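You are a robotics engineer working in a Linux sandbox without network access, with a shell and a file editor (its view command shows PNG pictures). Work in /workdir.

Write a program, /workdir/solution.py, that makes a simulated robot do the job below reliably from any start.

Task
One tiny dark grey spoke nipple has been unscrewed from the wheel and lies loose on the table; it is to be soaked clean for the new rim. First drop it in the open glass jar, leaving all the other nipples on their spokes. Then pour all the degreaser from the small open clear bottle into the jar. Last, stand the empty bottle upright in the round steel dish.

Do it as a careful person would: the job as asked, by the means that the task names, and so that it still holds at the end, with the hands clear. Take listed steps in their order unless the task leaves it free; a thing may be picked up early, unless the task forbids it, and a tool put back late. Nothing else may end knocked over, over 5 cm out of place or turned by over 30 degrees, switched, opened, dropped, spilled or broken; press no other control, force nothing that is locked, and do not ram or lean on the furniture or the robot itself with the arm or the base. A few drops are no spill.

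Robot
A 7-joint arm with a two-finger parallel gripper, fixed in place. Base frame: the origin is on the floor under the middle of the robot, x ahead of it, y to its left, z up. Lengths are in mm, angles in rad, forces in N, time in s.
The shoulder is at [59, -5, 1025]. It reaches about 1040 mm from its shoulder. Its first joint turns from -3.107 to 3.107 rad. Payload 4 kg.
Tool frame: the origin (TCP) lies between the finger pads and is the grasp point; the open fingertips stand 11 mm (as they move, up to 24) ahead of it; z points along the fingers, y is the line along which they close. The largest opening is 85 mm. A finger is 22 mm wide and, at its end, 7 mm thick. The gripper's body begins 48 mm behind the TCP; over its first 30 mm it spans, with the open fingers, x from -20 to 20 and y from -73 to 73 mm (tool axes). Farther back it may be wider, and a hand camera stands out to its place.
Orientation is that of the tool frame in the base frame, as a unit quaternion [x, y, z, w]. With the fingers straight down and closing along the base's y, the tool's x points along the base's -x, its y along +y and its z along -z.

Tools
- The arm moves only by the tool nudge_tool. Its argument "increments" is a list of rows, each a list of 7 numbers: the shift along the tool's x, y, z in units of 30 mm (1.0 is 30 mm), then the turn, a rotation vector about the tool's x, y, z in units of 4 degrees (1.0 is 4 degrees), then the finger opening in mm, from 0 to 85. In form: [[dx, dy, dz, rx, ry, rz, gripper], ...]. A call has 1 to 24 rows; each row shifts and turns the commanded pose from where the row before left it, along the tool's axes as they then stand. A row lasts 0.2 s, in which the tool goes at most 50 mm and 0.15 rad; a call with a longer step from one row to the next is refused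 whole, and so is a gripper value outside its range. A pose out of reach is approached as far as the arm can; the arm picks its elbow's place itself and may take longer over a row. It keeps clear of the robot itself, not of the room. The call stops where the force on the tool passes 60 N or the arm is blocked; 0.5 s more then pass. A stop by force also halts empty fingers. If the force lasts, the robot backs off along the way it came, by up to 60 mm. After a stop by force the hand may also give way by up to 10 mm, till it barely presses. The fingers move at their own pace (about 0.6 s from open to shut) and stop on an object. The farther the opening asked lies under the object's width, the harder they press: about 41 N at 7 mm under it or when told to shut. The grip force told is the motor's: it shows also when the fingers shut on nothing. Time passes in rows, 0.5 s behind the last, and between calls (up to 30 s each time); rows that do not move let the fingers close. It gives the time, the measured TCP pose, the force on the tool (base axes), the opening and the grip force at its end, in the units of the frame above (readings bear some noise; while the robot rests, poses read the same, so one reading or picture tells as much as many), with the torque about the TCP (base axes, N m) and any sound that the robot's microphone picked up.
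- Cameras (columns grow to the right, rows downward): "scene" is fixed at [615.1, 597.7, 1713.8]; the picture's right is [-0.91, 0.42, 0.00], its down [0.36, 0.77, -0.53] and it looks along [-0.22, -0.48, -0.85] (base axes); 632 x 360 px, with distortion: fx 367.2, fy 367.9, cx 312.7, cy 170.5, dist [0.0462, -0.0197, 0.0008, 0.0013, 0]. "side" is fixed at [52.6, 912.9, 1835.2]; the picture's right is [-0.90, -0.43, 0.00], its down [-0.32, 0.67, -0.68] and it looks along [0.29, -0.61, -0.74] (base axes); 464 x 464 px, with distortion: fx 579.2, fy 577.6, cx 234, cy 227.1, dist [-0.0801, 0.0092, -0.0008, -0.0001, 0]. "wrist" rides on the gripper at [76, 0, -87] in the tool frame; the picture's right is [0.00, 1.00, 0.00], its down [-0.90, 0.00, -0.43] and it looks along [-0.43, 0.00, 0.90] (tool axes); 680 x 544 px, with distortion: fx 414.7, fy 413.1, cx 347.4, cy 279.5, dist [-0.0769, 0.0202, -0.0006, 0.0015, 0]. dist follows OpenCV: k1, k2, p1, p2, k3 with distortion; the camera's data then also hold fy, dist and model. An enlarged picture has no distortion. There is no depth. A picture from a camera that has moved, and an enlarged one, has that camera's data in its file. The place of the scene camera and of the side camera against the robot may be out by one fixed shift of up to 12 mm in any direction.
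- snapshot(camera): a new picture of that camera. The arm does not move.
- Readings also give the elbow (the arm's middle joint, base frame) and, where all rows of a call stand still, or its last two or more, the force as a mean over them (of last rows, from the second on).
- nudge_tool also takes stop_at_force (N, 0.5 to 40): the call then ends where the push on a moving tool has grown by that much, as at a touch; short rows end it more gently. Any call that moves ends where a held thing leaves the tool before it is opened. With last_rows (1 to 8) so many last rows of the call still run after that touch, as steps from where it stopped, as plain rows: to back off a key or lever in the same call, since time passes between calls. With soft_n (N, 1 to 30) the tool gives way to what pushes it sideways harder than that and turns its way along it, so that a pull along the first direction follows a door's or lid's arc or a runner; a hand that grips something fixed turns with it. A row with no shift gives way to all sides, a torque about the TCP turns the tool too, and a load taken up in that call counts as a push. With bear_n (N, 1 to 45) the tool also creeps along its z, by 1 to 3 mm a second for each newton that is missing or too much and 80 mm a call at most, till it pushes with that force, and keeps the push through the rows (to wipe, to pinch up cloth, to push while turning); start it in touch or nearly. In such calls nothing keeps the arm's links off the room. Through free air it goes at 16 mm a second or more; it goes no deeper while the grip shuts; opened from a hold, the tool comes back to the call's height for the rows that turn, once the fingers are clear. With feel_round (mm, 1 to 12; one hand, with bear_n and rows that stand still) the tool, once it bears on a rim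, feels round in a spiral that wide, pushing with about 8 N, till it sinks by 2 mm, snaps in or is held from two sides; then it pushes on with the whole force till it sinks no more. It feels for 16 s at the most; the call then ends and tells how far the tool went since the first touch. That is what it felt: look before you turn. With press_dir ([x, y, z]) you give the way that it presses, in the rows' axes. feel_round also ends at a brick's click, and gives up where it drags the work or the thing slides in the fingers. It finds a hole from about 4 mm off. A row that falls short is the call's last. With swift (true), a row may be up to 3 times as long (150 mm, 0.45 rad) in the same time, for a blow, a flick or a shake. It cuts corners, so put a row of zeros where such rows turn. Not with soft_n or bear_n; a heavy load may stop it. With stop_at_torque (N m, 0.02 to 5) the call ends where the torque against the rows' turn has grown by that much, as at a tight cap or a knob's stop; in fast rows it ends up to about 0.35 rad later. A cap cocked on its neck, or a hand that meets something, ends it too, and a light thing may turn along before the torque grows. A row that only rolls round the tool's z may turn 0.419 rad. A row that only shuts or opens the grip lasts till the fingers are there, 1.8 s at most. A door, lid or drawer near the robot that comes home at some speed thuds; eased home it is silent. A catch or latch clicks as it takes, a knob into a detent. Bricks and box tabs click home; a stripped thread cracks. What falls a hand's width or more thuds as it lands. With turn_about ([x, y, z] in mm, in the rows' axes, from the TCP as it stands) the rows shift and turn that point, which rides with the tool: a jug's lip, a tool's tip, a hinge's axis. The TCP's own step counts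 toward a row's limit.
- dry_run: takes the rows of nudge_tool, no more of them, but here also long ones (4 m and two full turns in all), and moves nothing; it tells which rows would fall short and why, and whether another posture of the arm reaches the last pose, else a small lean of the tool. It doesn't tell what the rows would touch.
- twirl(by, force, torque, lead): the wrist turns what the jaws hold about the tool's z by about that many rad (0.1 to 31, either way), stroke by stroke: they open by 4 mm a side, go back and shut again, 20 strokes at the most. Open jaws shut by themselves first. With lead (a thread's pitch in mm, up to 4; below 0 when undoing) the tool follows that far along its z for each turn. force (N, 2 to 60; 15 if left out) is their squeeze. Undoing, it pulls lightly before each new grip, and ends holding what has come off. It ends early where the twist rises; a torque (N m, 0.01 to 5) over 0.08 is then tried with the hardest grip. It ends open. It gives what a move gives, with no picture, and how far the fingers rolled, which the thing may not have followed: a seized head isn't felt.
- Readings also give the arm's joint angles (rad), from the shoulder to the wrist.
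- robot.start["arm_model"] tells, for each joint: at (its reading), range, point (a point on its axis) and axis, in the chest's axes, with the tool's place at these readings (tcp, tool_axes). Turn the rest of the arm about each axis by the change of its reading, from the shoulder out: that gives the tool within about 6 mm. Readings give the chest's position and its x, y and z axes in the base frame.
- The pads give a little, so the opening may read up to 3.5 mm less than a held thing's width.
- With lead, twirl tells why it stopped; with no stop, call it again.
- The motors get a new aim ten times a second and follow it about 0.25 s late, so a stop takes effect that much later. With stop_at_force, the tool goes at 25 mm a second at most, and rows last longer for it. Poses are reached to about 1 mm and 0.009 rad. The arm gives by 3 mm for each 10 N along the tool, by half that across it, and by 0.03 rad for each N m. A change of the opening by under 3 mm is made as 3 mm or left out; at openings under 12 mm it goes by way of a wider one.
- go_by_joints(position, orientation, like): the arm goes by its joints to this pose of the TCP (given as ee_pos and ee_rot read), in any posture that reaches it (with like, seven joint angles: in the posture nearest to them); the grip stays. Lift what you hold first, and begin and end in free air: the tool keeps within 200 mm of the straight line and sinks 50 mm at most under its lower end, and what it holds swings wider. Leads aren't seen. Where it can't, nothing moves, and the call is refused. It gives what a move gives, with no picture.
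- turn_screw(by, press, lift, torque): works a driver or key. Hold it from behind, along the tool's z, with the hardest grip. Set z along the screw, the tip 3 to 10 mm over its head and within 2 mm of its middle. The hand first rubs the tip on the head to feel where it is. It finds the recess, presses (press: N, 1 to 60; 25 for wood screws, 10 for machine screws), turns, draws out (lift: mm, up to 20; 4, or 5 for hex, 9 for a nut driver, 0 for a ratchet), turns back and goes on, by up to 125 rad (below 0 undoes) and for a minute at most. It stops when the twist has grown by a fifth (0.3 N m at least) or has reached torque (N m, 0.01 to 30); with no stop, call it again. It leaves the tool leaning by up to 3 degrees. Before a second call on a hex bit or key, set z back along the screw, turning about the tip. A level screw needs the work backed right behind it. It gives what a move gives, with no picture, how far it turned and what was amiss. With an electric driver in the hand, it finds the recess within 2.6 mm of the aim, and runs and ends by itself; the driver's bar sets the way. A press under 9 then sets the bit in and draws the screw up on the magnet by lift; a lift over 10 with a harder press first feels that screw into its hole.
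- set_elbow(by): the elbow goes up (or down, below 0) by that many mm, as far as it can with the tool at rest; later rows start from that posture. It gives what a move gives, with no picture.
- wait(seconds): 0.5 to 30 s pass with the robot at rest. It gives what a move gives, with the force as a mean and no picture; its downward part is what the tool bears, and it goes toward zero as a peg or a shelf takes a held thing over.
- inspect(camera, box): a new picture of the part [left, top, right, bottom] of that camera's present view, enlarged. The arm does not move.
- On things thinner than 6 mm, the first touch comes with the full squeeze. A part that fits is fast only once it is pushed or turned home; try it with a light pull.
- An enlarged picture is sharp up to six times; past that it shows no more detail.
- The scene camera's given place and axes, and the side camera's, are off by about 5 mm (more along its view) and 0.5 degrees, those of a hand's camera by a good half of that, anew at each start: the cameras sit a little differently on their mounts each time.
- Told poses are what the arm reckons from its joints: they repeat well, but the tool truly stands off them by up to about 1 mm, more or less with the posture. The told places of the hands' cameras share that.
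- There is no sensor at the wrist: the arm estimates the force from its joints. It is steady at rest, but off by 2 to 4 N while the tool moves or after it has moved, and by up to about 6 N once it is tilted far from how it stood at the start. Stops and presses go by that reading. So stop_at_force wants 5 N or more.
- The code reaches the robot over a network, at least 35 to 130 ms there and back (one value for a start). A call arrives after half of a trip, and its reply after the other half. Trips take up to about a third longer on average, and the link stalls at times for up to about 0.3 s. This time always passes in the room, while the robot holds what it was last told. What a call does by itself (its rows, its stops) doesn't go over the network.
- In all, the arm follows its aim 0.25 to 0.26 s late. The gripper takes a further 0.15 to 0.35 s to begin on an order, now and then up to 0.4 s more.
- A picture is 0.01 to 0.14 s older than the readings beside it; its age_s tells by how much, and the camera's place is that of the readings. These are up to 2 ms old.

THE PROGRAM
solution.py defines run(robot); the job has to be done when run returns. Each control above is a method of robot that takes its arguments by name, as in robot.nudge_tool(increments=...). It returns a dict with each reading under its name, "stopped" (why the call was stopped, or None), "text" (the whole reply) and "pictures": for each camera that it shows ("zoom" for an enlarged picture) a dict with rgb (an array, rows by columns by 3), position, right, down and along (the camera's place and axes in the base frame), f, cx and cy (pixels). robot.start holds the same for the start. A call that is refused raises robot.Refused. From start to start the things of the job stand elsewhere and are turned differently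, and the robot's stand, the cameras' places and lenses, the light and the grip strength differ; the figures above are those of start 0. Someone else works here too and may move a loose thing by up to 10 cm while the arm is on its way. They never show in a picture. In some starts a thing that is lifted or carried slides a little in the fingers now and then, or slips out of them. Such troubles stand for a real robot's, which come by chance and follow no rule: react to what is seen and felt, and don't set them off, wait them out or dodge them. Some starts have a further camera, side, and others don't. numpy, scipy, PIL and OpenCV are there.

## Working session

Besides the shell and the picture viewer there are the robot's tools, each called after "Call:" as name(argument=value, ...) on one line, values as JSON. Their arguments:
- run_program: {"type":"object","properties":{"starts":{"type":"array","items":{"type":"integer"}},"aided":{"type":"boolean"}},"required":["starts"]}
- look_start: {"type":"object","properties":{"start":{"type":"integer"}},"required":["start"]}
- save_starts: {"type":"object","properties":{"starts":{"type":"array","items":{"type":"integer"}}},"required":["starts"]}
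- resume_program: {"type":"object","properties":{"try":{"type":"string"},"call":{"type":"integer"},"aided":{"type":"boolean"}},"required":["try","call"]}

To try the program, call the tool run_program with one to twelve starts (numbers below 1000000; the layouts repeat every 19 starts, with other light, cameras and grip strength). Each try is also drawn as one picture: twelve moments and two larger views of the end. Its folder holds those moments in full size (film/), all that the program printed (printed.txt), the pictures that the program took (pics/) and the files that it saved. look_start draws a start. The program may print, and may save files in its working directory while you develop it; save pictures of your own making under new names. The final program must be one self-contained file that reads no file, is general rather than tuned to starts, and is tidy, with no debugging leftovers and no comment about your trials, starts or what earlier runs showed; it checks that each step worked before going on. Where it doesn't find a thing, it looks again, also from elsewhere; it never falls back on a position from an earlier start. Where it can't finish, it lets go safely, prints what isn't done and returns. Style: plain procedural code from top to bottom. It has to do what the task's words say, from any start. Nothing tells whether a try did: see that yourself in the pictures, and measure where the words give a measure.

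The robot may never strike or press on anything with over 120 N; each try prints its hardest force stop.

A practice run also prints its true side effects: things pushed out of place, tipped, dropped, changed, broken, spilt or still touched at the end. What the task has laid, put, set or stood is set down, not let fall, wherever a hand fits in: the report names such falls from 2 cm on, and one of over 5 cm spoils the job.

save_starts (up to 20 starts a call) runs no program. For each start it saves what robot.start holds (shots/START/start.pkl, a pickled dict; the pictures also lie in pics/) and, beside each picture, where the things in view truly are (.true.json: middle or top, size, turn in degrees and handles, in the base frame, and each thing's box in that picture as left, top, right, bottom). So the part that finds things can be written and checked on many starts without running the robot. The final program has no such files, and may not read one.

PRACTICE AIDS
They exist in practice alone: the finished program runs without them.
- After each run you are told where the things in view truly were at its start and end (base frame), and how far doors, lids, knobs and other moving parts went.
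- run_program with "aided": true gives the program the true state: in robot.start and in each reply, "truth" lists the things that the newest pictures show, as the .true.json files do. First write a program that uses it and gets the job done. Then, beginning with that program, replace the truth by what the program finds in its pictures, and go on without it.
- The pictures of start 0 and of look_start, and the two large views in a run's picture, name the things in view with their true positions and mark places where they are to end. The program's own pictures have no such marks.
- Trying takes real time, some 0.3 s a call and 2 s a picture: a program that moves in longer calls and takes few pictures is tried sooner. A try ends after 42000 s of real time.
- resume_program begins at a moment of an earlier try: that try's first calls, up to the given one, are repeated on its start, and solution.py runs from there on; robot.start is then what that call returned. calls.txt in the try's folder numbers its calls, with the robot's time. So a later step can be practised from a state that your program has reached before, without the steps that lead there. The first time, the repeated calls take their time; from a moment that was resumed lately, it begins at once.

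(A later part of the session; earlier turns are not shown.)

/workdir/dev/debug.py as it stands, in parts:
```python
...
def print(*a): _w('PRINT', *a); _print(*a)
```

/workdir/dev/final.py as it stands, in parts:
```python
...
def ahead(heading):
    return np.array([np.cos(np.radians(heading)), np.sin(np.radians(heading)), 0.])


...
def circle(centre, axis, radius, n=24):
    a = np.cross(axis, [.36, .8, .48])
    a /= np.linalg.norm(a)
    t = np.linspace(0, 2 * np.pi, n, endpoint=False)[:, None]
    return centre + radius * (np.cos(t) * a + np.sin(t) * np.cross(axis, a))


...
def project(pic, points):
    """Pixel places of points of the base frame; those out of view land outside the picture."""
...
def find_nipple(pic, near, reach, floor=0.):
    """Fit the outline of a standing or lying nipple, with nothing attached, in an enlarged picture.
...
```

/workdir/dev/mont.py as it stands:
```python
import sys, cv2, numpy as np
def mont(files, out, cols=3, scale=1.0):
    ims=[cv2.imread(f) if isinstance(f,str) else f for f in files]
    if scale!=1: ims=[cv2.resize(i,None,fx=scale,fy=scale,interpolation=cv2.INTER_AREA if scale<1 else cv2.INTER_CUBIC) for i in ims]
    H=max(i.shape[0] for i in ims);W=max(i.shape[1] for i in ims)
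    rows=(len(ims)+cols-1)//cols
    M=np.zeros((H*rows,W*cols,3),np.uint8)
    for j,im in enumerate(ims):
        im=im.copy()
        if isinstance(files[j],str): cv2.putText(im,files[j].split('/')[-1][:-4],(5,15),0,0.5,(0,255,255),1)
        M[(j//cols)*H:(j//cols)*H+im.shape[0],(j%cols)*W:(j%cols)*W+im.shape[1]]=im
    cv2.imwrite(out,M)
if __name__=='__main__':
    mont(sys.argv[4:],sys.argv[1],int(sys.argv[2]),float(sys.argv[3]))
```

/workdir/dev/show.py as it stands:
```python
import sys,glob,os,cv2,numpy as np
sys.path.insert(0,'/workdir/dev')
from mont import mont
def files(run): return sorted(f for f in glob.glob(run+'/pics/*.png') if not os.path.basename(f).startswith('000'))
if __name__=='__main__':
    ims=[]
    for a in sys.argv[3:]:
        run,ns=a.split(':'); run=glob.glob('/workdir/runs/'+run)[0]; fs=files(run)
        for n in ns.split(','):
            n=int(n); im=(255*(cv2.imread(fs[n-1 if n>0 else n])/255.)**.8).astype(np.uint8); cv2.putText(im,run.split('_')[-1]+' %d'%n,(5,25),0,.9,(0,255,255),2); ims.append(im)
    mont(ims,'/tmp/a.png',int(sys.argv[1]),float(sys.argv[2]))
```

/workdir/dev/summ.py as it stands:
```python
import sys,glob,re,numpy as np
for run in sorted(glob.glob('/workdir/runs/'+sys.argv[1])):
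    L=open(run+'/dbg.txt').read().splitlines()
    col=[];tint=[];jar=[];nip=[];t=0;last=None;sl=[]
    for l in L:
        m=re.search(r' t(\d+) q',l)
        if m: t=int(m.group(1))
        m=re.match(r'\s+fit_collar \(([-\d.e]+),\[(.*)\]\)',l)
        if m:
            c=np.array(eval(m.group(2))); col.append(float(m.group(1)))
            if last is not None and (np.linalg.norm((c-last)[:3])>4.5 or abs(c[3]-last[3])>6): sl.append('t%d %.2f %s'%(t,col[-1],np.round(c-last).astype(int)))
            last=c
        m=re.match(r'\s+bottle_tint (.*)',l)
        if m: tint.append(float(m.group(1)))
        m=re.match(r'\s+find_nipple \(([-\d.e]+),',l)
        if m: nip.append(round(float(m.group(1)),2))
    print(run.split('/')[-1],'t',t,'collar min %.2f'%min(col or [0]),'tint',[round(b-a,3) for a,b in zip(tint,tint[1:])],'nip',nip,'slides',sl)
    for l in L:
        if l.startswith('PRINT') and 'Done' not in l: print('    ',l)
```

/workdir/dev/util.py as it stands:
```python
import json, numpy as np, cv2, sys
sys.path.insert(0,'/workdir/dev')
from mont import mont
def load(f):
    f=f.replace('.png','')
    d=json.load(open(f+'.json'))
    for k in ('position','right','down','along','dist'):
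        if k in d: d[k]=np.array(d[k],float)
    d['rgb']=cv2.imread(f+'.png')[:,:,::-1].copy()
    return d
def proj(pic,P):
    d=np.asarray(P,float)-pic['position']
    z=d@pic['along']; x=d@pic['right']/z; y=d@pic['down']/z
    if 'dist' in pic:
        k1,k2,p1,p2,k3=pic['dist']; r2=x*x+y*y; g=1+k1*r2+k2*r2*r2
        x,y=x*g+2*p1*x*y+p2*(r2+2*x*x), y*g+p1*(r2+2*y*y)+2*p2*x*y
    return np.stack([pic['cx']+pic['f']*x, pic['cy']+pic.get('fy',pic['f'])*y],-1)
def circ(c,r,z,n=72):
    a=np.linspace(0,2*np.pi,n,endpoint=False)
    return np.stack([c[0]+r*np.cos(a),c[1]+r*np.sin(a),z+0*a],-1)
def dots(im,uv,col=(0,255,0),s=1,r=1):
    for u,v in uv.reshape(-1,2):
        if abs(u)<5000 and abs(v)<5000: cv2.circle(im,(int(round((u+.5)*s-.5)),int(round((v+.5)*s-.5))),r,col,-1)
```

Call:
run_program(starts=[20,21,30,31,32,33,34,35,36,37])

```text
start 20: the program ran to its end; ended at 171 s after 102 calls; force stops 0; side effects: none; picture: runs/013_start20/film.png
truly, at the start (base frame, mm): spoke nipple middle [579.0, 85.0, 757.0], turned -9.0 degrees; glass jar middle [484.0, 206.0, 801.0], turned 78.0 degrees; bottle of degreaser middle [625.0, -29.0, 829.0], turned 34.0 degrees; nipple dish top [484.0, 446.0, 764.0], turned -140.0 degrees
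truly, at the end (base frame, mm): spoke nipple middle [476.0, 175.0, 757.0], turned -126.0 degrees; glass jar middle [484.0, 206.0, 801.0], turned 78.0 degrees; bottle of degreaser middle [489.0, 444.0, 843.0], turned 76.0 degrees; nipple dish top [484.0, 446.0, 764.0], turned -140.0 degrees; steel parts dish middle [484.0, 446.0, 771.0], turned -140.0 degrees; spoke nipple middle [761.0, 409.0, 863.0], turned 43.0 degrees; spoke nipple middle [763.0, 340.0, 875.0], turned 37.0 degrees; spoke nipple middle [771.0, 442.0, 853.0], turned 23.0 degrees; spoke nipple middle [774.0, 306.0, 878.0], turned 32.0 degrees; spoke 2 anticlockwise of the valve hole middle [827.0, 383.0, 862.0], turned to -0.0 degrees (shut 0.0, open 25.0); spoke 4 anticlockwise of the valve hole middle [828.0, 367.0, 867.0], turned to -0.0 degrees (shut 0.0, open 25.0); spoke 3 anticlockwise of the valve hole middle [821.0, 358.0, 842.0], turned to -0.0 degrees (shut 0.0, open 25.0); spoke 5 anticlockwise of the valve hole middle [824.0, 342.0, 842.0], turned to 0.0 degrees (shut 0.0, open 25.0); spoke nipple middle [818.0, 250.0, 875.0], turned 35.0 degrees; spoke 1 anticlockwise of the valve hole middle [833.0, 419.0, 825.0], turned to -0.0 degrees (shut 0.0, open 25.0); spoke 28 anticlockwise of the valve hole middle [853.0, 439.0, 846.0], turned to -0.0 degrees (shut 0.0, open 25.0)
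truly, parts that move: spoke 6 anticlockwise of the valve hole turns from 0 (shut) to 25 (open) degrees: -0 at the start, -0 to -0 on the way, -0 at the end; spoke 8 anticlockwise of the valve hole turns from 0 (shut) to 25 (open) degrees: 0 at the start, 0 to 0 on the way, 0 at the end; spoke 5 anticlockwise of the valve hole turns from 0 (shut) to 25 (open) degrees: 0 at the start, 0 to 0 on the way, 0 at the end; spoke 7 anticlockwise of the valve hole turns from 0 (shut) to 25 (open) degrees: 0 at the start, 0 to 0 on the way, 0 at the end; spoke 4 anticlockwise of the valve hole turns from 0 (shut) to 25 (open) degrees: -0 at the start, -0 to -0 on the way, -0 at the end; spoke 3 anticlockwise of the valve hole turns from 0 (shut) to 25 (open) degrees: -0 at the start, -0 to -0 on the way, -0 at the end; spoke 9 anticlockwise of the valve hole turns from 0 (shut) to 25 (open) degrees: 0 at the start, 0 to 0 on the way, 0 at the end; spoke 2 anticlockwise of the valve hole turns from 0 (shut) to 25 (open) degrees: -0 at the start, -0 to -0 on the way, -0 at the end
Done: the nipple soaks in the jar and the empty bottle stands in the dish.

start 21: the program ran to its end; ended at 176 s after 102 calls; force stops 0; side effects: none; picture: runs/013_start21/film.png
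truly, at the start (base frame, mm): spoke nipple middle [458.0, 374.0, 757.0], turned 120.0 degrees; glass jar middle [527.0, 162.0, 801.0], turned -156.0 degrees; bottle of degreaser middle [468.0, -217.0, 829.0], turned 133.0 degrees; nipple dish top [521.0, 518.0, 764.0], turned 154.0 degrees
truly, at the end (base frame, mm): spoke nipple middle [526.0, 161.0, 761.0], turned 88.0 degrees; glass jar middle [527.0, 162.0, 801.0], turned -156.0 degrees; bottle of degreaser middle [523.0, 502.0, 843.0], turned 174.0 degrees; nipple dish top [521.0, 518.0, 764.0], turned 154.0 degrees; steel parts dish middle [521.0, 518.0, 771.0], turned 154.0 degrees; spoke nipple middle [771.0, 442.0, 853.0], turned 23.0 degrees; spoke 2 anticlockwise of the valve hole middle [827.0, 383.0, 862.0], turned to -0.0 degrees (shut 0.0, open 25.0); spoke 4 anticlockwise of the valve hole middle [828.0, 367.0, 867.0], turned to -0.0 degrees (shut 0.0, open 25.0); spoke 3 anticlockwise of the valve hole middle [821.0, 358.0, 842.0], turned to -0.0 degrees (shut 0.0, open 25.0); spoke 1 anticlockwise of the valve hole middle [833.0, 419.0, 825.0], turned to -0.0 degrees (shut 0.0, open 25.0); spoke 5 anticlockwise of the valve hole middle [824.0, 342.0, 842.0], turned to 0.0 degrees (shut 0.0, open 25.0); spoke 28 anticlockwise of the valve hole middle [853.0, 439.0, 846.0], turned to -0.0 degrees (shut 0.0, open 25.0); spoke 27 anticlockwise of the valve hole middle [843.0, 432.0, 822.0], turned to -0.0 degrees (shut 0.0, open 25.0); spoke 26 anticlockwise of the valve hole middle [864.0, 448.0, 838.0], turned to -0.0 degrees (shut 0.0, open 25.0); spoke 6 anticlockwise of the valve hole middle [855.0, 309.0, 867.0], turned to -0.0 degrees (shut 0.0, open 25.0); spoke 8 anticlockwise of the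 valve hole middle [868.0, 299.0, 868.0], turned to 0.0 degrees (shut 0.0, open 25.0)
truly, parts that move: spoke 4 anticlockwise of the valve hole turns from 0 (shut) to 25 (open) degrees: -0 at the start, -0 to -0 on the way, -0 at the end; spoke 2 anticlockwise of the valve hole turns from 0 (shut) to 25 (open) degrees: -0 at the start, -0 to -0 on the way, -0 at the end; spoke 3 anticlockwise of the valve hole turns from 0 (shut) to 25 (open) degrees: -0 at the start, -0 to -0 on the way, -0 at the end; spoke 5 anticlockwise of the valve hole turns from 0 (shut) to 25 (open) degrees: 0 at the start, 0 to 0 on the way, 0 at the end; spoke 6 anticlockwise of the valve hole turns from 0 (shut) to 25 (open) degrees: -0 at the start, -0 to -0 on the way, -0 at the end; spoke 8 anticlockwise of the valve hole turns from 0 (shut) to 25 (open) degrees: 0 at the start, 0 to 0 on the way, 0 at the end; spoke 1 anticlockwise of the valve hole turns from 0 (shut) to 25 (open) degrees: -0 at the start, -0 to -0 on the way, -0 at the end; spoke 7 anticlockwise of the valve hole turns from 0 (shut) to 25 (open) degrees: 0 at the start, 0 to 0 on the way, 0 at the end
Done: the nipple soaks in the jar and the empty bottle stands in the dish.

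start 30: the program ran to its end; ended at 176 s after 102 calls; force stops 0; side effects: none; picture: runs/013_start30/film.png
truly, at the start (base frame, mm): spoke nipple middle [644.0, 139.0, 757.0], turned -88.0 degrees; glass jar middle [697.0, -62.0, 801.0], turned 62.0 degrees; bottle of degreaser middle [574.0, -160.0, 829.0], turned 114.0 degrees; nipple dish top [568.0, 487.0, 764.0], turned 37.0 degrees
truly, at the end (base frame, mm): spoke nipple middle [697.0, -62.0, 761.0], turned -115.0 degrees; glass jar middle [697.0, -62.0, 801.0], turned 62.0 degrees; bottle of degreaser middle [567.0, 482.0, 843.0], turned 148.0 degrees; nipple dish top [568.0, 487.0, 764.0], turned 37.0 degrees; steel parts dish middle [568.0, 487.0, 771.0], turned 37.0 degrees; spoke nipple middle [821.0, 392.0, 853.0], turned 23.0 degrees; spoke 2 anticlockwise of the valve hole middle [877.0, 333.0, 862.0], turned to -0.0 degrees (shut 0.0, open 25.0); spoke 4 anticlockwise of the valve hole middle [878.0, 317.0, 867.0], turned to -0.0 degrees (shut 0.0, open 25.0); spoke 3 anticlockwise of the valve hole middle [871.0, 308.0, 842.0], turned to -0.0 degrees (shut 0.0, open 25.0); spoke 1 anticlockwise of the valve hole middle [883.0, 369.0, 825.0], turned to -0.0 degrees (shut 0.0, open 25.0); spoke 28 anticlockwise of the valve hole middle [903.0, 389.0, 846.0], turned to -0.0 degrees (shut 0.0, open 25.0); spoke 5 anticlockwise of the valve hole middle [874.0, 292.0, 842.0], turned to 0.0 degrees (shut 0.0, open 25.0); spoke 27 anticlockwise of the valve hole middle [893.0, 382.0, 822.0], turned to -0.0 degrees (shut 0.0, open 25.0); spoke 26 anticlockwise of the valve hole middle [914.0, 398.0, 838.0], turned to -0.0 degrees (shut 0.0, open 25.0)
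truly, parts that move: spoke 6 anticlockwise of the valve hole turns from 0 (shut) to 25 (open) degrees: -0 at the start, -0 to -0 on the way, -0 at the end; spoke 5 anticlockwise of the valve hole turns from 0 (shut) to 25 (open) degrees: 0 at the start, 0 to 0 on the way, 0 at the end; spoke 4 anticlockwise of the valve hole turns from 0 (shut) to 25 (open) degrees: -0 at the start, -0 to -0 on the way, -0 at the end; spoke 8 anticlockwise of the valve hole turns from 0 (shut) to 25 (open) degrees: 0 at the start, 0 to 0 on the way, 0 at the end; spoke 3 anticlockwise of the valve hole turns from 0 (shut) to 25 (open) degrees: -0 at the start, -0 to -0 on the way, -0 at the end; spoke 2 anticlockwise of the valve hole turns from 0 (shut) to 25 (open) degrees: -0 at the start, -0 to -0 on the way, -0 at the end; spoke 7 anticlockwise of the valve hole turns from 0 (shut) to 25 (open) degrees: 0 at the start, 0 to 0 on the way, 0 at the end; spoke 9 anticlockwise of the valve hole turns from 0 (shut) to 25 (open) degrees: 0 at the start, 0 to 0 on the way, 0 at the end
Done: the nipple soaks in the jar and the empty bottle stands in the dish.

start 31: the program ran to its end; ended at 171 s after 102 calls; force stops 0; side effects: none; picture: runs/013_start31/film.png
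truly, at the start (base frame, mm): spoke nipple middle [613.0, 79.0, 757.0], turned -60.0 degrees; glass jar middle [506.0, 51.0, 801.0], turned -6.0 degrees; bottle of degreaser middle [611.0, 2.0, 829.0], turned 180.0 degrees; nipple dish top [584.0, 447.0, 764.0], turned -90.0 degrees
truly, at the end (base frame, mm): spoke nipple middle [506.0, 48.0, 761.0], turned -103.0 degrees; glass jar middle [506.0, 51.0, 801.0], turned -6.0 degrees; bottle of degreaser middle [583.0, 440.0, 843.0], turned -170.0 degrees; nipple dish top [584.0, 447.0, 764.0], turned -90.0 degrees; steel parts dish middle [584.0, 447.0, 771.0], turned -90.0 degrees; spoke 2 anticlockwise of the valve hole middle [877.0, 383.0, 862.0], turned to -0.0 degrees (shut 0.0, open 25.0); spoke 4 anticlockwise of the valve hole middle [878.0, 367.0, 867.0], turned to -0.0 degrees (shut 0.0, open 25.0); spoke 3 anticlockwise of the valve hole middle [871.0, 358.0, 842.0], turned to -0.0 degrees (shut 0.0, open 25.0); spoke 1 anticlockwise of the valve hole middle [883.0, 419.0, 825.0], turned to -0.0 degrees (shut 0.0, open 25.0); spoke 28 anticlockwise of the valve hole middle [903.0, 439.0, 846.0], turned to -0.0 degrees (shut 0.0, open 25.0); spoke 27 anticlockwise of the valve hole middle [893.0, 432.0, 822.0], turned to -0.0 degrees (shut 0.0, open 25.0); spoke 6 anticlockwise of the valve hole middle [905.0, 309.0, 867.0], turned to -0.0 degrees (shut 0.0, open 25.0); spoke 26 anticlockwise of the valve hole middle [914.0, 448.0, 838.0], turned to -0.0 degrees (shut 0.0, open 25.0); spoke 8 anticlockwise of the valve hole middle [918.0, 299.0, 868.0], turned to 0.0 degrees (shut 0.0, open 25.0); spoke 7 anticlockwise of the valve hole middle [914.0, 292.0, 842.0], turned to 0.0 degrees (shut 0.0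, open 25.0); spoke 9 anticlockwise of the valve hole middle [928.0, 284.0, 836.0], turned to 0.0 degrees (shut 0.0, open 25.0)
truly, parts that move: spoke 6 anticlockwise of the valve hole turns from 0 (shut) to 25 (open) degrees: -0 at the start, -0 to -0 on the way, -0 at the end; spoke 8 anticlockwise of the valve hole turns from 0 (shut) to 25 (open) degrees: 0 at the start, 0 to 0 on the way, 0 at the end; spoke 5 anticlockwise of the valve hole turns from 0 (shut) to 25 (open) degrees: 0 at the start, 0 to 0 on the way, 0 at the end; spoke 4 anticlockwise of the valve hole turns from 0 (shut) to 25 (open) degrees: -0 at the start, -0 to -0 on the way, -0 at the end; spoke 2 anticlockwise of the valve hole turns from 0 (shut) to 25 (open) degrees: -0 at the start, -0 to -0 on the way, -0 at the end; spoke 1 anticlockwise of the valve hole turns from 0 (shut) to 25 (open) degrees: -0 at the start, -0 to -0 on the way, -0 at the end; spoke 27 anticlockwise of the valve hole turns from 0 (shut) to 25 (open) degrees: -0 at the start, -0 to -0 on the way, -0 at the end; spoke 28 anticlockwise of the valve hole turns from 0 (shut) to 25 (open) degrees: -0 at the start, -0 to -0 on the way, -0 at the end
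Done: the nipple soaks in the jar and the empty bottle stands in the dish.

start 32: the program ran to its end; ended at 186 s after 103 calls; force stops 0; side effects: none; picture: runs/013_start32/film.png
truly, at the start (base frame, mm): spoke nipple middle [482.0, 102.0, 757.0], turned -29.0 degrees; glass jar middle [696.0, -6.0, 801.0], turned 89.0 degrees; bottle of degreaser middle [562.0, 49.0, 829.0], turned -75.0 degrees; nipple dish top [528.0, 446.0, 764.0], turned 176.0 degrees
truly, at the end (base frame, mm): spoke nipple middle [697.0, -6.0, 761.0], turned -167.0 degrees; glass jar middle [696.0, -6.0, 801.0], turned 89.0 degrees; bottle of degreaser middle [529.0, 439.0, 843.0], turned -70.0 degrees; nipple dish top [528.0, 446.0, 764.0], turned 176.0 degrees; steel parts dish middle [528.0, 446.0, 771.0], turned 176.0 degrees; spoke 2 anticlockwise of the valve hole middle [877.0, 333.0, 862.0], turned to -0.0 degrees (shut 0.0, open 25.0); spoke 4 anticlockwise of the valve hole middle [878.0, 317.0, 867.0], turned to -0.0 degrees (shut 0.0, open 25.0); spoke 3 anticlockwise of the valve hole middle [871.0, 308.0, 842.0], turned to -0.0 degrees (shut 0.0, open 25.0); spoke 5 anticlockwise of the valve hole middle [874.0, 292.0, 842.0], turned to 0.0 degrees (shut 0.0, open 25.0); spoke 1 anticlockwise of the valve hole middle [883.0, 369.0, 825.0], turned to -0.0 degrees (shut 0.0, open 25.0); spoke 28 anticlockwise of the valve hole middle [903.0, 389.0, 846.0], turned to -0.0 degrees (shut 0.0, open 25.0); spoke 27 anticlockwise of the valve hole middle [893.0, 382.0, 822.0], turned to -0.0 degrees (shut 0.0, open 25.0)
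truly, parts that move: spoke 6 anticlockwise of the valve hole turns from 0 (shut) to 25 (open) degrees: -0 at the start, -0 to -0 on the way, -0 at the end; spoke 5 anticlockwise of the valve hole turns from 0 (shut) to 25 (open) degrees: 0 at the start, 0 to 0 on the way, 0 at the end; spoke 4 anticlockwise of the valve hole turns from 0 (shut) to 25 (open) degrees: -0 at the start, -0 to -0 on the way, -0 at the end; spoke 8 anticlockwise of the valve hole turns from 0 (shut) to 25 (open) degrees: 0 at the start, 0 to 0 on the way, 0 at the end; spoke 3 anticlockwise of the valve hole turns from 0 (shut) to 25 (open) degrees: -0 at the start, -0 to -0 on the way, -0 at the end; spoke 2 anticlockwise of the valve hole turns from 0 (shut) to 25 (open) degrees: -0 at the start, -0 to -0 on the way, -0 at the end; spoke 7 anticlockwise of the valve hole turns from 0 (shut) to 25 (open) degrees: 0 at the start, 0 to 0 on the way, 0 at the end; spoke 9 anticlockwise of the valve hole turns from 0 (shut) to 25 (open) degrees: 0 at the start, 0 to 0 on the way, 0 at the end
Done: the nipple soaks in the jar and the empty bottle stands in the dish.

start 33: the program ran to its end; ended at 169 s after 102 calls; force stops 0; side effects: none; picture: runs/013_start33/film.png
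truly, at the start (base frame, mm): spoke nipple middle [510.0, 333.0, 757.0], turned -75.0 degrees; glass jar middle [517.0, 151.0, 801.0], turned -65.0 degrees; bottle of degreaser middle [613.0, -19.0, 829.0], turned 164.0 degrees; nipple dish top [557.0, 551.0, 764.0], turned 97.0 degrees
truly, at the end (base frame, mm): spoke nipple middle [518.0, 149.0, 761.0], turned -92.0 degrees; glass jar middle [517.0, 151.0, 801.0], turned -65.0 degrees; bottle of degreaser middle [559.0, 549.0, 843.0], turned -163.0 degrees; nipple dish top [557.0, 551.0, 764.0], turned 97.0 degrees; steel parts dish middle [557.0, 551.0, 771.0], turned 97.0 degrees; spoke nipple middle [761.0, 409.0, 863.0], turned 43.0 degrees; spoke 2 anticlockwise of the valve hole middle [827.0, 383.0, 862.0], turned to -0.0 degrees (shut 0.0, open 25.0); spoke 4 anticlockwise of the valve hole middle [828.0, 367.0, 867.0], turned to -0.0 degrees (shut 0.0, open 25.0); spoke 3 anticlockwise of the valve hole middle [821.0, 358.0, 842.0], turned to -0.0 degrees (shut 0.0, open 25.0); spoke 1 anticlockwise of the valve hole middle [833.0, 419.0, 825.0], turned to -0.0 degrees (shut 0.0, open 25.0); spoke nipple middle [841.0, 513.0, 819.0], turned 44.0 degrees; spoke 28 anticlockwise of the valve hole middle [853.0, 439.0, 846.0], turned to -0.0 degrees (shut 0.0, open 25.0); spoke 27 anticlockwise of the valve hole middle [843.0, 432.0, 822.0], turned to -0.0 degrees (shut 0.0, open 25.0); spoke 5 anticlockwise of the valve hole middle [824.0, 342.0, 842.0], turned to 0.0 degrees (shut 0.0, open 25.0); spoke 26 anticlockwise of the valve hole middle [864.0, 448.0, 838.0], turned to -0.0 degrees (shut 0.0, open 25.0); spoke nipple middle [873.0, 523.0, 807.0], turned 19.0 degrees
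truly, parts that move: spoke 6 anticlockwise of the valve hole turns from 0 (shut) to 25 (open) degrees: -0 at the start, -0 to -0 on the way, -0 at the end; spoke 8 anticlockwise of the valve hole turns from 0 (shut) to 25 (open) degrees: 0 at the start, 0 to 0 on the way, 0 at the end; spoke 5 anticlockwise of the valve hole turns from 0 (shut) to 25 (open) degrees: 0 at the start, 0 to 0 on the way, 0 at the end; spoke 7 anticlockwise of the valve hole turns from 0 (shut) to 25 (open) degrees: 0 at the start, 0 to 0 on the way, 0 at the end; spoke 4 anticlockwise of the valve hole turns from 0 (shut) to 25 (open) degrees: -0 at the start, -0 to -0 on the way, -0 at the end; spoke 3 anticlockwise of the valve hole turns from 0 (shut) to 25 (open) degrees: -0 at the start, -0 to -0 on the way, -0 at the end; spoke 9 anticlockwise of the valve hole turns from 0 (shut) to 25 (open) degrees: 0 at the start, 0 to 0 on the way, 0 at the end; spoke 2 anticlockwise of the valve hole turns from 0 (shut) to 25 (open) degrees: -0 at the start, -0 to -0 on the way, -0 at the end
Done: the nipple soaks in the jar and the empty bottle stands in the dish.

start 34: the program ran to its end; ended at 173 s after 102 calls; force stops 0; side effects: none; picture: runs/013_start34/film.png
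truly, at the start (base frame, mm): glass jar middle [476.0, 72.0, 801.0], turned 17.0 degrees; bottle of degreaser middle [489.0, -69.0, 829.0], turned 137.0 degrees; nipple dish top [481.0, 381.0, 764.0], turned -32.0 degrees
truly, at the end (base frame, mm): spoke nipple middle [475.0, 72.0, 761.0], turned -34.0 degrees; glass jar middle [476.0, 72.0, 801.0], turned 17.0 degrees; bottle of degreaser middle [482.0, 373.0, 843.0], turned -179.0 degrees; nipple dish top [481.0, 381.0, 764.0], turned -32.0 degrees; steel parts dish middle [481.0, 381.0, 771.0], turned -32.0 degrees; spoke 4 anticlockwise of the valve hole middle [778.0, 368.0, 867.0], turned to -0.0 degrees (shut 0.0, open 25.0); spoke 2 anticlockwise of the valve hole middle [777.0, 383.0, 862.0], turned to -0.0 degrees (shut 0.0, open 25.0); spoke 3 anticlockwise of the valve hole middle [771.0, 358.0, 842.0], turned to -0.0 degrees (shut 0.0, open 25.0); spoke 5 anticlockwise of the valve hole middle [774.0, 343.0, 842.0], turned to 0.0 degrees (shut 0.0, open 25.0); spoke 6 anticlockwise of the valve hole middle [805.0, 309.0, 867.0], turned to -0.0 degrees (shut 0.0, open 25.0); spoke 1 anticlockwise of the valve hole middle [783.0, 419.0, 825.0], turned to -0.0 degrees (shut 0.0, open 25.0); spoke 8 anticlockwise of the valve hole middle [818.0, 300.0, 868.0], turned to 0.0 degrees (shut 0.0, open 25.0); spoke 28 anticlockwise of the valve hole middle [803.0, 440.0, 846.0], turned to -0.0 degrees (shut 0.0, open 25.0); spoke 27 anticlockwise of the valve hole middle [792.0, 432.0, 822.0], turned to -0.0 degrees (shut 0.0, open 25.0); spoke 7 anticlockwise of the valve hole middle [814.0, 292.0, 842.0], turned to 0.0 degrees (shut 0.0, open 25.0); spoke 26 anticlockwise of the valve hole middle [814.0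, 449.0, 838.0], turned to -0.0 degrees (shut 0.0, open 25.0)
truly, parts that move: spoke 2 anticlockwise of the valve hole turns from 0 (shut) to 25 (open) degrees: -0 at the start, -0 to -0 on the way, -0 at the end; spoke 4 anticlockwise of the valve hole turns from 0 (shut) to 25 (open) degrees: -0 at the start, -0 to -0 on the way, -0 at the end; spoke 3 anticlockwise of the valve hole turns from 0 (shut) to 25 (open) degrees: -0 at the start, -0 to -0 on the way, -0 at the end; spoke 5 anticlockwise of the valve hole turns from 0 (shut) to 25 (open) degrees: 0 at the start, 0 to 0 on the way, 0 at the end; spoke 1 anticlockwise of the valve hole turns from 0 (shut) to 25 (open) degrees: -0 at the start, -0 to -0 on the way, -0 at the end; spoke 28 anticlockwise of the valve hole turns from 0 (shut) to 25 (open) degrees: -0 at the start, -0 to -0 on the way, -0 at the end; spoke 27 anticlockwise of the valve hole turns from 0 (shut) to 25 (open) degrees: -0 at the start, -0 to -0 on the way, -0 at the end; spoke 6 anticlockwise of the valve hole turns from 0 (shut) to 25 (open) degrees: -0 at the start, -0 to -0 on the way, -0 at the end
Done: the nipple soaks in the jar and the empty bottle stands in the dish.

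start 35: the program ran to its end; ended at 174 s after 102 calls; force stops 0; side effects: none; picture: runs/013_start35/film.png
truly, at the start (base frame, mm): spoke nipple middle [589.0, 55.0, 757.0], turned 140.0 degrees; glass jar middle [680.0, -41.0, 801.0], turned 104.0 degrees; bottle of degreaser middle [551.0, -255.0, 829.0], turned -124.0 degrees; nipple dish top [609.0, 459.0, 764.0], turned 5.0 degrees
truly, at the end (base frame, mm): spoke nipple middle [681.0, -42.0, 761.0], turned 172.0 degrees; glass jar middle [680.0, -41.0, 801.0], turned 104.0 degrees; bottle of degreaser middle [607.0, 457.0, 843.0], turned -75.0 degrees; nipple dish top [609.0, 459.0, 764.0], turned 5.0 degrees; steel parts dish middle [609.0, 459.0, 771.0], turned 5.0 degrees; spoke nipple middle [811.0, 409.0, 863.0], turned 43.0 degrees; spoke 2 anticlockwise of the valve hole middle [877.0, 383.0, 862.0], turned to -0.0 degrees (shut 0.0, open 25.0); spoke 4 anticlockwise of the valve hole middle [878.0, 367.0, 867.0], turned to -0.0 degrees (shut 0.0, open 25.0); spoke 3 anticlockwise of the valve hole middle [871.0, 358.0, 842.0], turned to -0.0 degrees (shut 0.0, open 25.0); spoke 5 anticlockwise of the valve hole middle [874.0, 342.0, 842.0], turned to 0.0 degrees (shut 0.0, open 25.0); spoke 1 anticlockwise of the valve hole middle [883.0, 419.0, 825.0], turned to -0.0 degrees (shut 0.0, open 25.0); spoke 28 anticlockwise of the valve hole middle [903.0, 439.0, 846.0], turned to -0.0 degrees (shut 0.0, open 25.0); spoke 27 anticlockwise of the valve hole middle [893.0, 432.0, 822.0], turned to -0.0 degrees (shut 0.0, open 25.0); spoke 6 anticlockwise of the valve hole middle [905.0, 309.0, 867.0], turned to -0.0 degrees (shut 0.0, open 25.0); spoke 8 anticlockwise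 of the valve hole middle [918.0, 299.0, 868.0], turned to 0.0 degrees (shut 0.0, open 25.0); spoke 7 anticlockwise of the valve hole middle [914.0, 292.0, 842.0], turned to 0.0 degrees (shut 0.0, open 25.0)
truly, parts that move: spoke 6 anticlockwise of the valve hole turns from 0 (shut) to 25 (open) degrees: -0 at the start, -0 to -0 on the way, -0 at the end; spoke 8 anticlockwise of the valve hole turns from 0 (shut) to 25 (open) degrees: 0 at the start, 0 to 0 on the way, 0 at the end; spoke 5 anticlockwise of the valve hole turns from 0 (shut) to 25 (open) degrees: 0 at the start, 0 to 0 on the way, 0 at the end; spoke 4 anticlockwise of the valve hole turns from 0 (shut) to 25 (open) degrees: -0 at the start, -0 to -0 on the way, -0 at the end; spoke 2 anticlockwise of the valve hole turns from 0 (shut) to 25 (open) degrees: -0 at the start, -0 to -0 on the way, -0 at the end; spoke 3 anticlockwise of the valve hole turns from 0 (shut) to 25 (open) degrees: -0 at the start, -0 to -0 on the way, -0 at the end; spoke 1 anticlockwise of the valve hole turns from 0 (shut) to 25 (open) degrees: -0 at the start, -0 to -0 on the way, -0 at the end; spoke 27 anticlockwise of the valve hole turns from 0 (shut) to 25 (open) degrees: -0 at the start, -0 to -0 on the way, -0 at the end
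Done: the nipple soaks in the jar and the empty bottle stands in the dish.

start 36: the program ran to its end; ended at 180 s after 102 calls; force stops 0; side effects: none; picture: runs/013_start36/film.png
truly, at the start (base frame, mm): glass jar middle [622.0, 76.0, 801.0], turned -73.0 degrees; bottle of degreaser middle [612.0, -307.0, 829.0], turned 119.0 degrees; nipple dish top [552.0, 493.0, 764.0], turned -81.0 degrees
truly, at the end (base frame, mm): spoke nipple middle [621.0, 76.0, 761.0], turned -134.0 degrees; glass jar middle [622.0, 76.0, 801.0], turned -73.0 degrees; bottle of degreaser middle [553.0, 486.0, 843.0], turned 172.0 degrees; nipple dish top [552.0, 493.0, 764.0], turned -81.0 degrees; steel parts dish middle [552.0, 493.0, 771.0], turned -81.0 degrees; spoke 2 anticlockwise of the valve hole middle [877.0, 333.0, 862.0], turned to -0.0 degrees (shut 0.0, open 25.0); spoke 4 anticlockwise of the valve hole middle [878.0, 317.0, 867.0], turned to -0.0 degrees (shut 0.0, open 25.0); spoke 1 anticlockwise of the valve hole middle [883.0, 369.0, 825.0], turned to -0.0 degrees (shut 0.0, open 25.0); spoke 3 anticlockwise of the valve hole middle [871.0, 308.0, 842.0], turned to -0.0 degrees (shut 0.0, open 25.0); spoke 28 anticlockwise of the valve hole middle [903.0, 389.0, 846.0], turned to -0.0 degrees (shut 0.0, open 25.0); spoke 27 anticlockwise of the valve hole middle [893.0, 382.0, 822.0], turned to -0.0 degrees (shut 0.0, open 25.0); spoke 5 anticlockwise of the valve hole middle [874.0, 292.0, 842.0], turned to 0.0 degrees (shut 0.0, open 25.0); spoke 26 anticlockwise of the valve hole middle [914.0, 398.0, 838.0], turned to -0.0 degrees (shut 0.0, open 25.0)
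truly, parts that move: spoke 6 anticlockwise of the valve hole turns from 0 (shut) to 25 (open) degrees: -0 at the start, -0 to -0 on the way, -0 at the end; spoke 5 anticlockwise of the valve hole turns from 0 (shut) to 25 (open) degrees: 0 at the start, 0 to 0 on the way, 0 at the end; spoke 4 anticlockwise of the valve hole turns from 0 (shut) to 25 (open) degrees: -0 at the start, -0 to -0 on the way, -0 at the end; spoke 8 anticlockwise of the valve hole turns from 0 (shut) to 25 (open) degrees: 0 at the start, 0 to 0 on the way, 0 at the end; spoke 3 anticlockwise of the valve hole turns from 0 (shut) to 25 (open) degrees: -0 at the start, -0 to -0 on the way, -0 at the end; spoke 2 anticlockwise of the valve hole turns from 0 (shut) to 25 (open) degrees: -0 at the start, -0 to -0 on the way, -0 at the end; spoke 7 anticlockwise of the valve hole turns from 0 (shut) to 25 (open) degrees: 0 at the start, 0 to 0 on the way, 0 at the end; spoke 9 anticlockwise of the valve hole turns from 0 (shut) to 25 (open) degrees: 0 at the start, 0 to 0 on the way, 0 at the end
Done: the nipple soaks in the jar and the empty bottle stands in the dish.

start 37: the program ran to its end; ended at 174 s after 102 calls; force stops 0; side effects: none; picture: runs/013_start37/film.png
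truly, at the start (base frame, mm): glass jar middle [494.0, 98.0, 801.0], turned -63.0 degrees; bottle of degreaser middle [681.0, 109.0, 829.0], turned -74.0 degrees; nipple dish top [481.0, 556.0, 764.0], turned -149.0 degrees
truly, at the end (base frame, mm): spoke nipple middle [495.0, 97.0, 761.0], turned -19.0 degrees; glass jar middle [494.0, 98.0, 801.0], turned -63.0 degrees; bottle of degreaser middle [482.0, 549.0, 843.0], turned -51.0 degrees; nipple dish top [481.0, 556.0, 764.0], turned -149.0 degrees; steel parts dish middle [481.0, 556.0, 771.0], turned -149.0 degrees; spoke 2 anticlockwise of the valve hole middle [827.0, 433.0, 862.0], turned to -0.0 degrees (shut 0.0, open 25.0); spoke 4 anticlockwise of the valve hole middle [828.0, 417.0, 867.0], turned to -0.0 degrees (shut 0.0, open 25.0); spoke 3 anticlockwise of the valve hole middle [821.0, 408.0, 842.0], turned to -0.0 degrees (shut 0.0, open 25.0); spoke 5 anticlockwise of the valve hole middle [824.0, 392.0, 842.0], turned to 0.0 degrees (shut 0.0, open 25.0); spoke 1 anticlockwise of the valve hole middle [833.0, 469.0, 825.0], turned to -0.0 degrees (shut 0.0, open 25.0); spoke 28 anticlockwise of the valve hole middle [853.0, 489.0, 846.0], turned to -0.0 degrees (shut 0.0, open 25.0); spoke 27 anticlockwise of the valve hole middle [843.0, 482.0, 822.0], turned to -0.0 degrees (shut 0.0, open 25.0)
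truly, parts that move: spoke 4 anticlockwise of the valve hole turns from 0 (shut) to 25 (open) degrees: -0 at the start, -0 to -0 on the way, -0 at the end; spoke 5 anticlockwise of the valve hole turns from 0 (shut) to 25 (open) degrees: 0 at the start, 0 to 0 on the way, 0 at the end; spoke 2 anticlockwise of the valve hole turns from 0 (shut) to 25 (open) degrees: -0 at the start, -0 to -0 on the way, -0 at the end; spoke 3 anticlockwise of the valve hole turns from 0 (shut) to 25 (open) degrees: -0 at the start, -0 to -0 on the way, -0 at the end; spoke 6 anticlockwise of the valve hole turns from 0 (shut) to 25 (open) degrees: -0 at the start, -0 to -0 on the way, -0 at the end; spoke 8 anticlockwise of the valve hole turns from 0 (shut) to 25 (open) degrees: 0 at the start, 0 to 0 on the way, 0 at the end; spoke 7 anticlockwise of the valve hole turns from 0 (shut) to 25 (open) degrees: 0 at the start, 0 to 0 on the way, 0 at the end; spoke 9 anticlockwise of the valve hole turns from 0 (shut) to 25 (open) degrees: 0 at the start, 0 to 0 on the way, 0 at the end
Done: the nipple soaks in the jar and the empty bottle stands in the dish.
```

```bash
cd /workdir && cp dev/final.py dev/final_v2.py && python3 dev/summ.py '013_*'; python3 - <<'EOF'
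import glob,re,numpy as np
for run in sorted(glob.glob('/workdir/runs/013_*')):
    Q=[];E=[]
    for l in open(run+'/dbg.txt'):
        m=re.search(r' e([\d.]+) t(\d+) q (\[.*?\])',l)
        if m:
            Q.append(eval(m.group(3)))
            if 'True' not in l: E.append(float(m.group(1)))
    Q=np.array(Q); print(run[-7:],'max|q|',np.abs(Q).max(0),'minq6',Q[:,5].min(),'emax',max(E))
EOF
```

```text
013_start20 t 171 collar min 0.68 tint [-0.025] nip [0.71, 0.66, 0.58, 0.52, 0.28] slides []
013_start21 t 176 collar min 0.70 tint [-0.021] nip [0.6, 0.48, 0.44, 0.39, 0.48] slides []
013_start30 t 176 collar min 0.71 tint [-0.056] nip [0.74, 0.6, 0.55, 0.48, 0.74] slides []
013_start31 t 170 collar min 0.65 tint [-0.04] nip [0.65, 0.44, 0.53, 0.31, 0.34] slides []
013_start32 t 186 collar min 0.76 tint [-0.066] nip [0.55, 0.6, 0.58, 0.46, 0.74] slides ['t101 0.95 [-11   0   6   0]']
013_start33 t 169 collar min 0.68 tint [-0.022] nip [0.69, 0.59, 0.59, 0.53, 0.55] slides []
013_start34 t 173 collar min 0.72 tint [-0.036] nip [0.61, 0.6, 0.61, 0.48, 0.55] slides []
013_start35 t 174 collar min 0.68 tint [-0.058] nip [0.68, 0.59, 0.54, 0.5, 0.73] slides []
013_start36 t 180 collar min 0.69 tint [-0.028] nip [0.69, 0.54, 0.55, 0.48, 0.6] slides []
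013_start37 t 174 collar min 0.71 tint [-0.056] nip [0.69, 0.62, 0.57, 0.52, 0.63] slides []
start20 max|q| [1.2 1.2 0.7 1.9 1.1 1.4 2.5] minq6 0.8 emax 1.7
start21 max|q| [1.3 1.1 0.9 1.7 1.4 1.6 2.7] minq6 0.8 emax 2.6
start30 max|q| [1.3 1.2 0.8 1.8 1.4 1.6 2.6] minq6 0.8 emax 2.9
start31 max|q| [1.1 1.2 0.8 1.8 1.4 1.6 2.5] minq6 0.8 emax 2.3
start32 max|q| [1.3 1.2 0.9 1.9 1.5 1.5 2.7] minq6 0.6 emax 2.1
start33 max|q| [1.3 1.2 0.9 1.7 1.4 1.5 2.6] minq6 0.8 emax 1.9
start34 max|q| [1.1 1.1 0.8 2.  1.1 1.6 2.6] minq6 0.7 emax 4.5
start35 max|q| [1.4 1.1 0.8 1.8 1.3 1.4 2.5] minq6 0.7 emax 3.6
start36 max|q| [1.4 1.2 0.8 1.9 1.4 1.4 2.4] minq6 0.7 emax 3.1
start37 max|q| [1.4 1.2 0.9 1.8 1.4 1.4 2.4] minq6 0.7 emax 6.2
```

```bash
cd /workdir && grep -h -B1 -A6 " e[3-9]\.[0-9] t" runs/013_start3[47]/dbg.txt | grep "^mv" | cut -c1-130; grep -B1 "find_nipple (0.[23]" runs/013_start{20,21,31}/dbg.txt
```

```text
mv [454.8,357.3,977.9,42.1,76] e4.5 t28 q [0.9,0.4,0.3,1.6,-0.1,0.9,0.1] w 85.1  
mv [481.8,73.7,985.7,9.9,96] e1.6 t32 q [0.5,0.4,0.5,1.6,-0.2,1.3,0.2] w 85.1  
mv [480,376,835.9,112.1,23.3] e7.8 t163 q [0.1,1.1,-0.2,1.5,-1.1,1.2,2.5] w 55.1 True [-1.7,5.2,4]
mv [506.3,312.1,873.4,112.2,23.4] e0.7 t167 q [-0,1,-0.2,1.4,-1,1.3,2.4] w 85.1  
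mv [506,311.6,955,112.2,23.4] e0.4 t169 q [-0,0.9,-0.2,1.4,-1,1.4,2.3] w 85.1  
mv [447.1,345.9,1039.8,41.8,84] e1.1 t173 q [1.1,0.5,0.6,1.3,-0.3,1.3,0.2] w 85.1  
mv [453.1,517.5,974.9,52.8,72] e6.2 t31 q [1,0.7,0.2,1.2,-0.1,1,0.1] w 85.2  
mv [479.7,95.3,994.1,12.8,96] e1.2 t35 q [0.5,0.4,0.5,1.5,-0.2,1.3,0.2] w 85.2  
mv [483.1,550,835.6,102.7,23.2] e7.7 t165 q [0.4,1.1,-0.2,1.4,-1.4,0.9,2.4] w 55.5 True [0.2,5.4,-0.7]
mv [498.5,482,872.6,102.7,23] e0.6 t169 q [0.3,1,-0.2,1.5,-1.3,1,2.4] w 85.2  
mv [498.9,482.3,955,102.7,23] e0.4 t171 q [0.3,0.9,-0.2,1.5,-1.3,1.1,2.3] w 85.2  
mv [447.9,511.1,1025.3,52.8,68] e0.4 t174 q [1.4,0.6,0.9,1.3,-0.6,1.1,0.4] w 85.2  
runs/013_start20/dbg.txt- pic 22 zoom
runs/013_start20/dbg.txt:  find_nipple (0.276,[519.5,213.2,750],105)
--
runs/013_start21/dbg.txt- pic 17 zoom
runs/013_start21/dbg.txt:  find_nipple (0.388,[458.2,373.4,750],None)
--
runs/013_start31/dbg.txt- pic 17 zoom
runs/013_start31/dbg.txt:  find_nipple (0.314,[613.2,78.6,750],None)
--
runs/013_start31/dbg.txt- pic 22 zoom
runs/013_start31/dbg.txt:  find_nipple (0.335,[507.4,49.7,750],None)
```

```bash
cd /workdir && python3 dev/show.py 3 0.62 '013_start20:22' '013_start31:22,17' '013_start21:17' '012_start22:19' '012_start19:19'
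```

```text
(no output)
```

View /tmp/a.png

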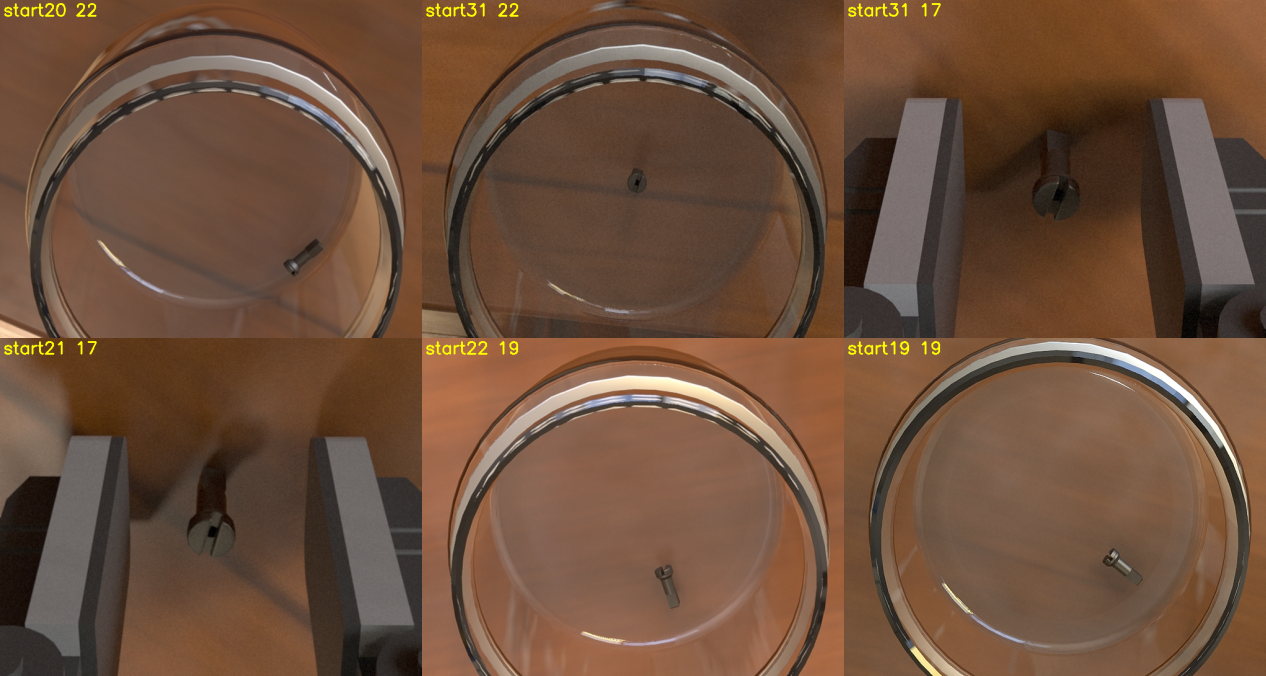

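```bash
cd /workdir && cat > /tmp/t7.py <<'EOF'
import sys,glob,pickle,re,time,numpy as np,cv2
sys.path.insert(0,'/workdir/dev')
import final as F, d2
from util import mont
np.set_printoptions(suppress=True,precision=2,linewidth=170)
ims=[]
for run,k,near in (('013_start20',22,[476,175]),('012_start22',19,[548,-110]),('012_start19',19,[569,123]),('012_start24',19,[491,98]),('011_start9',19,[699,71]),('012_start20',19,[485,205])):
    p=d2.pic(run,k); near=np.array([*near,750.])
    s,pl,h=F.find_nipple(p,near,25 if run=='012_start22' else 10,4.); print(run,s,pl,h,p['f']/((near-p['position'])@p['along']))
    d,hh=(F.UP,11) if h is None else (F.ahead(h),6.5)
    mid=pl+F.UP*hh
    pts=[np.vstack([F.circle(mid+d*a,d,r,12) for a,r in part]) for part in (((-7, 2.), (3.5, 2.)), ((2.8, 2.), (4.3, 3.), (7, 3.)))]
    c=F.project(p,mid).astype(int); im=cv2.resize(p['rgb'][c[1]-50:c[1]+50,c[0]-50:c[0]+50,::-1].copy(),None,fx=4,fy=4,interpolation=cv2.INTER_CUBIC)
    im=(255*(im/255)**.75).astype(np.uint8)
    for q in pts: cv2.polylines(im,[cv2.convexHull(((F.project(p,q)-c+50.5)*4).astype(np.int32))],True,(0,255,0),1)
    ims.append(im)
cv2.imwrite('/tmp/a.png',np.vstack([np.hstack(ims[:3]),np.hstack(ims[3:])]))
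EOF
python3 /tmp/t7.py
```

```text
013_start20 0.29744768142700195 [473.8 166.6 750. ] 330 4.765906197377779
012_start22 0.31635749340057373 [ 523.8 -104.8  750. ] 0 4.903615263255999
012_start19 0.36941197514533997 [567.4 123.8 750. ] 60 4.836317661259408
012_start24 0.4365350902080536 [491.2  98.2 750. ] 270 4.805166816827761
011_start9 0.5521721839904785 [699.4  71.4 750. ] 30 4.900805425489913
012_start20 0.652374804019928 [487.  204.6 750. ] None 4.945161256488872
```

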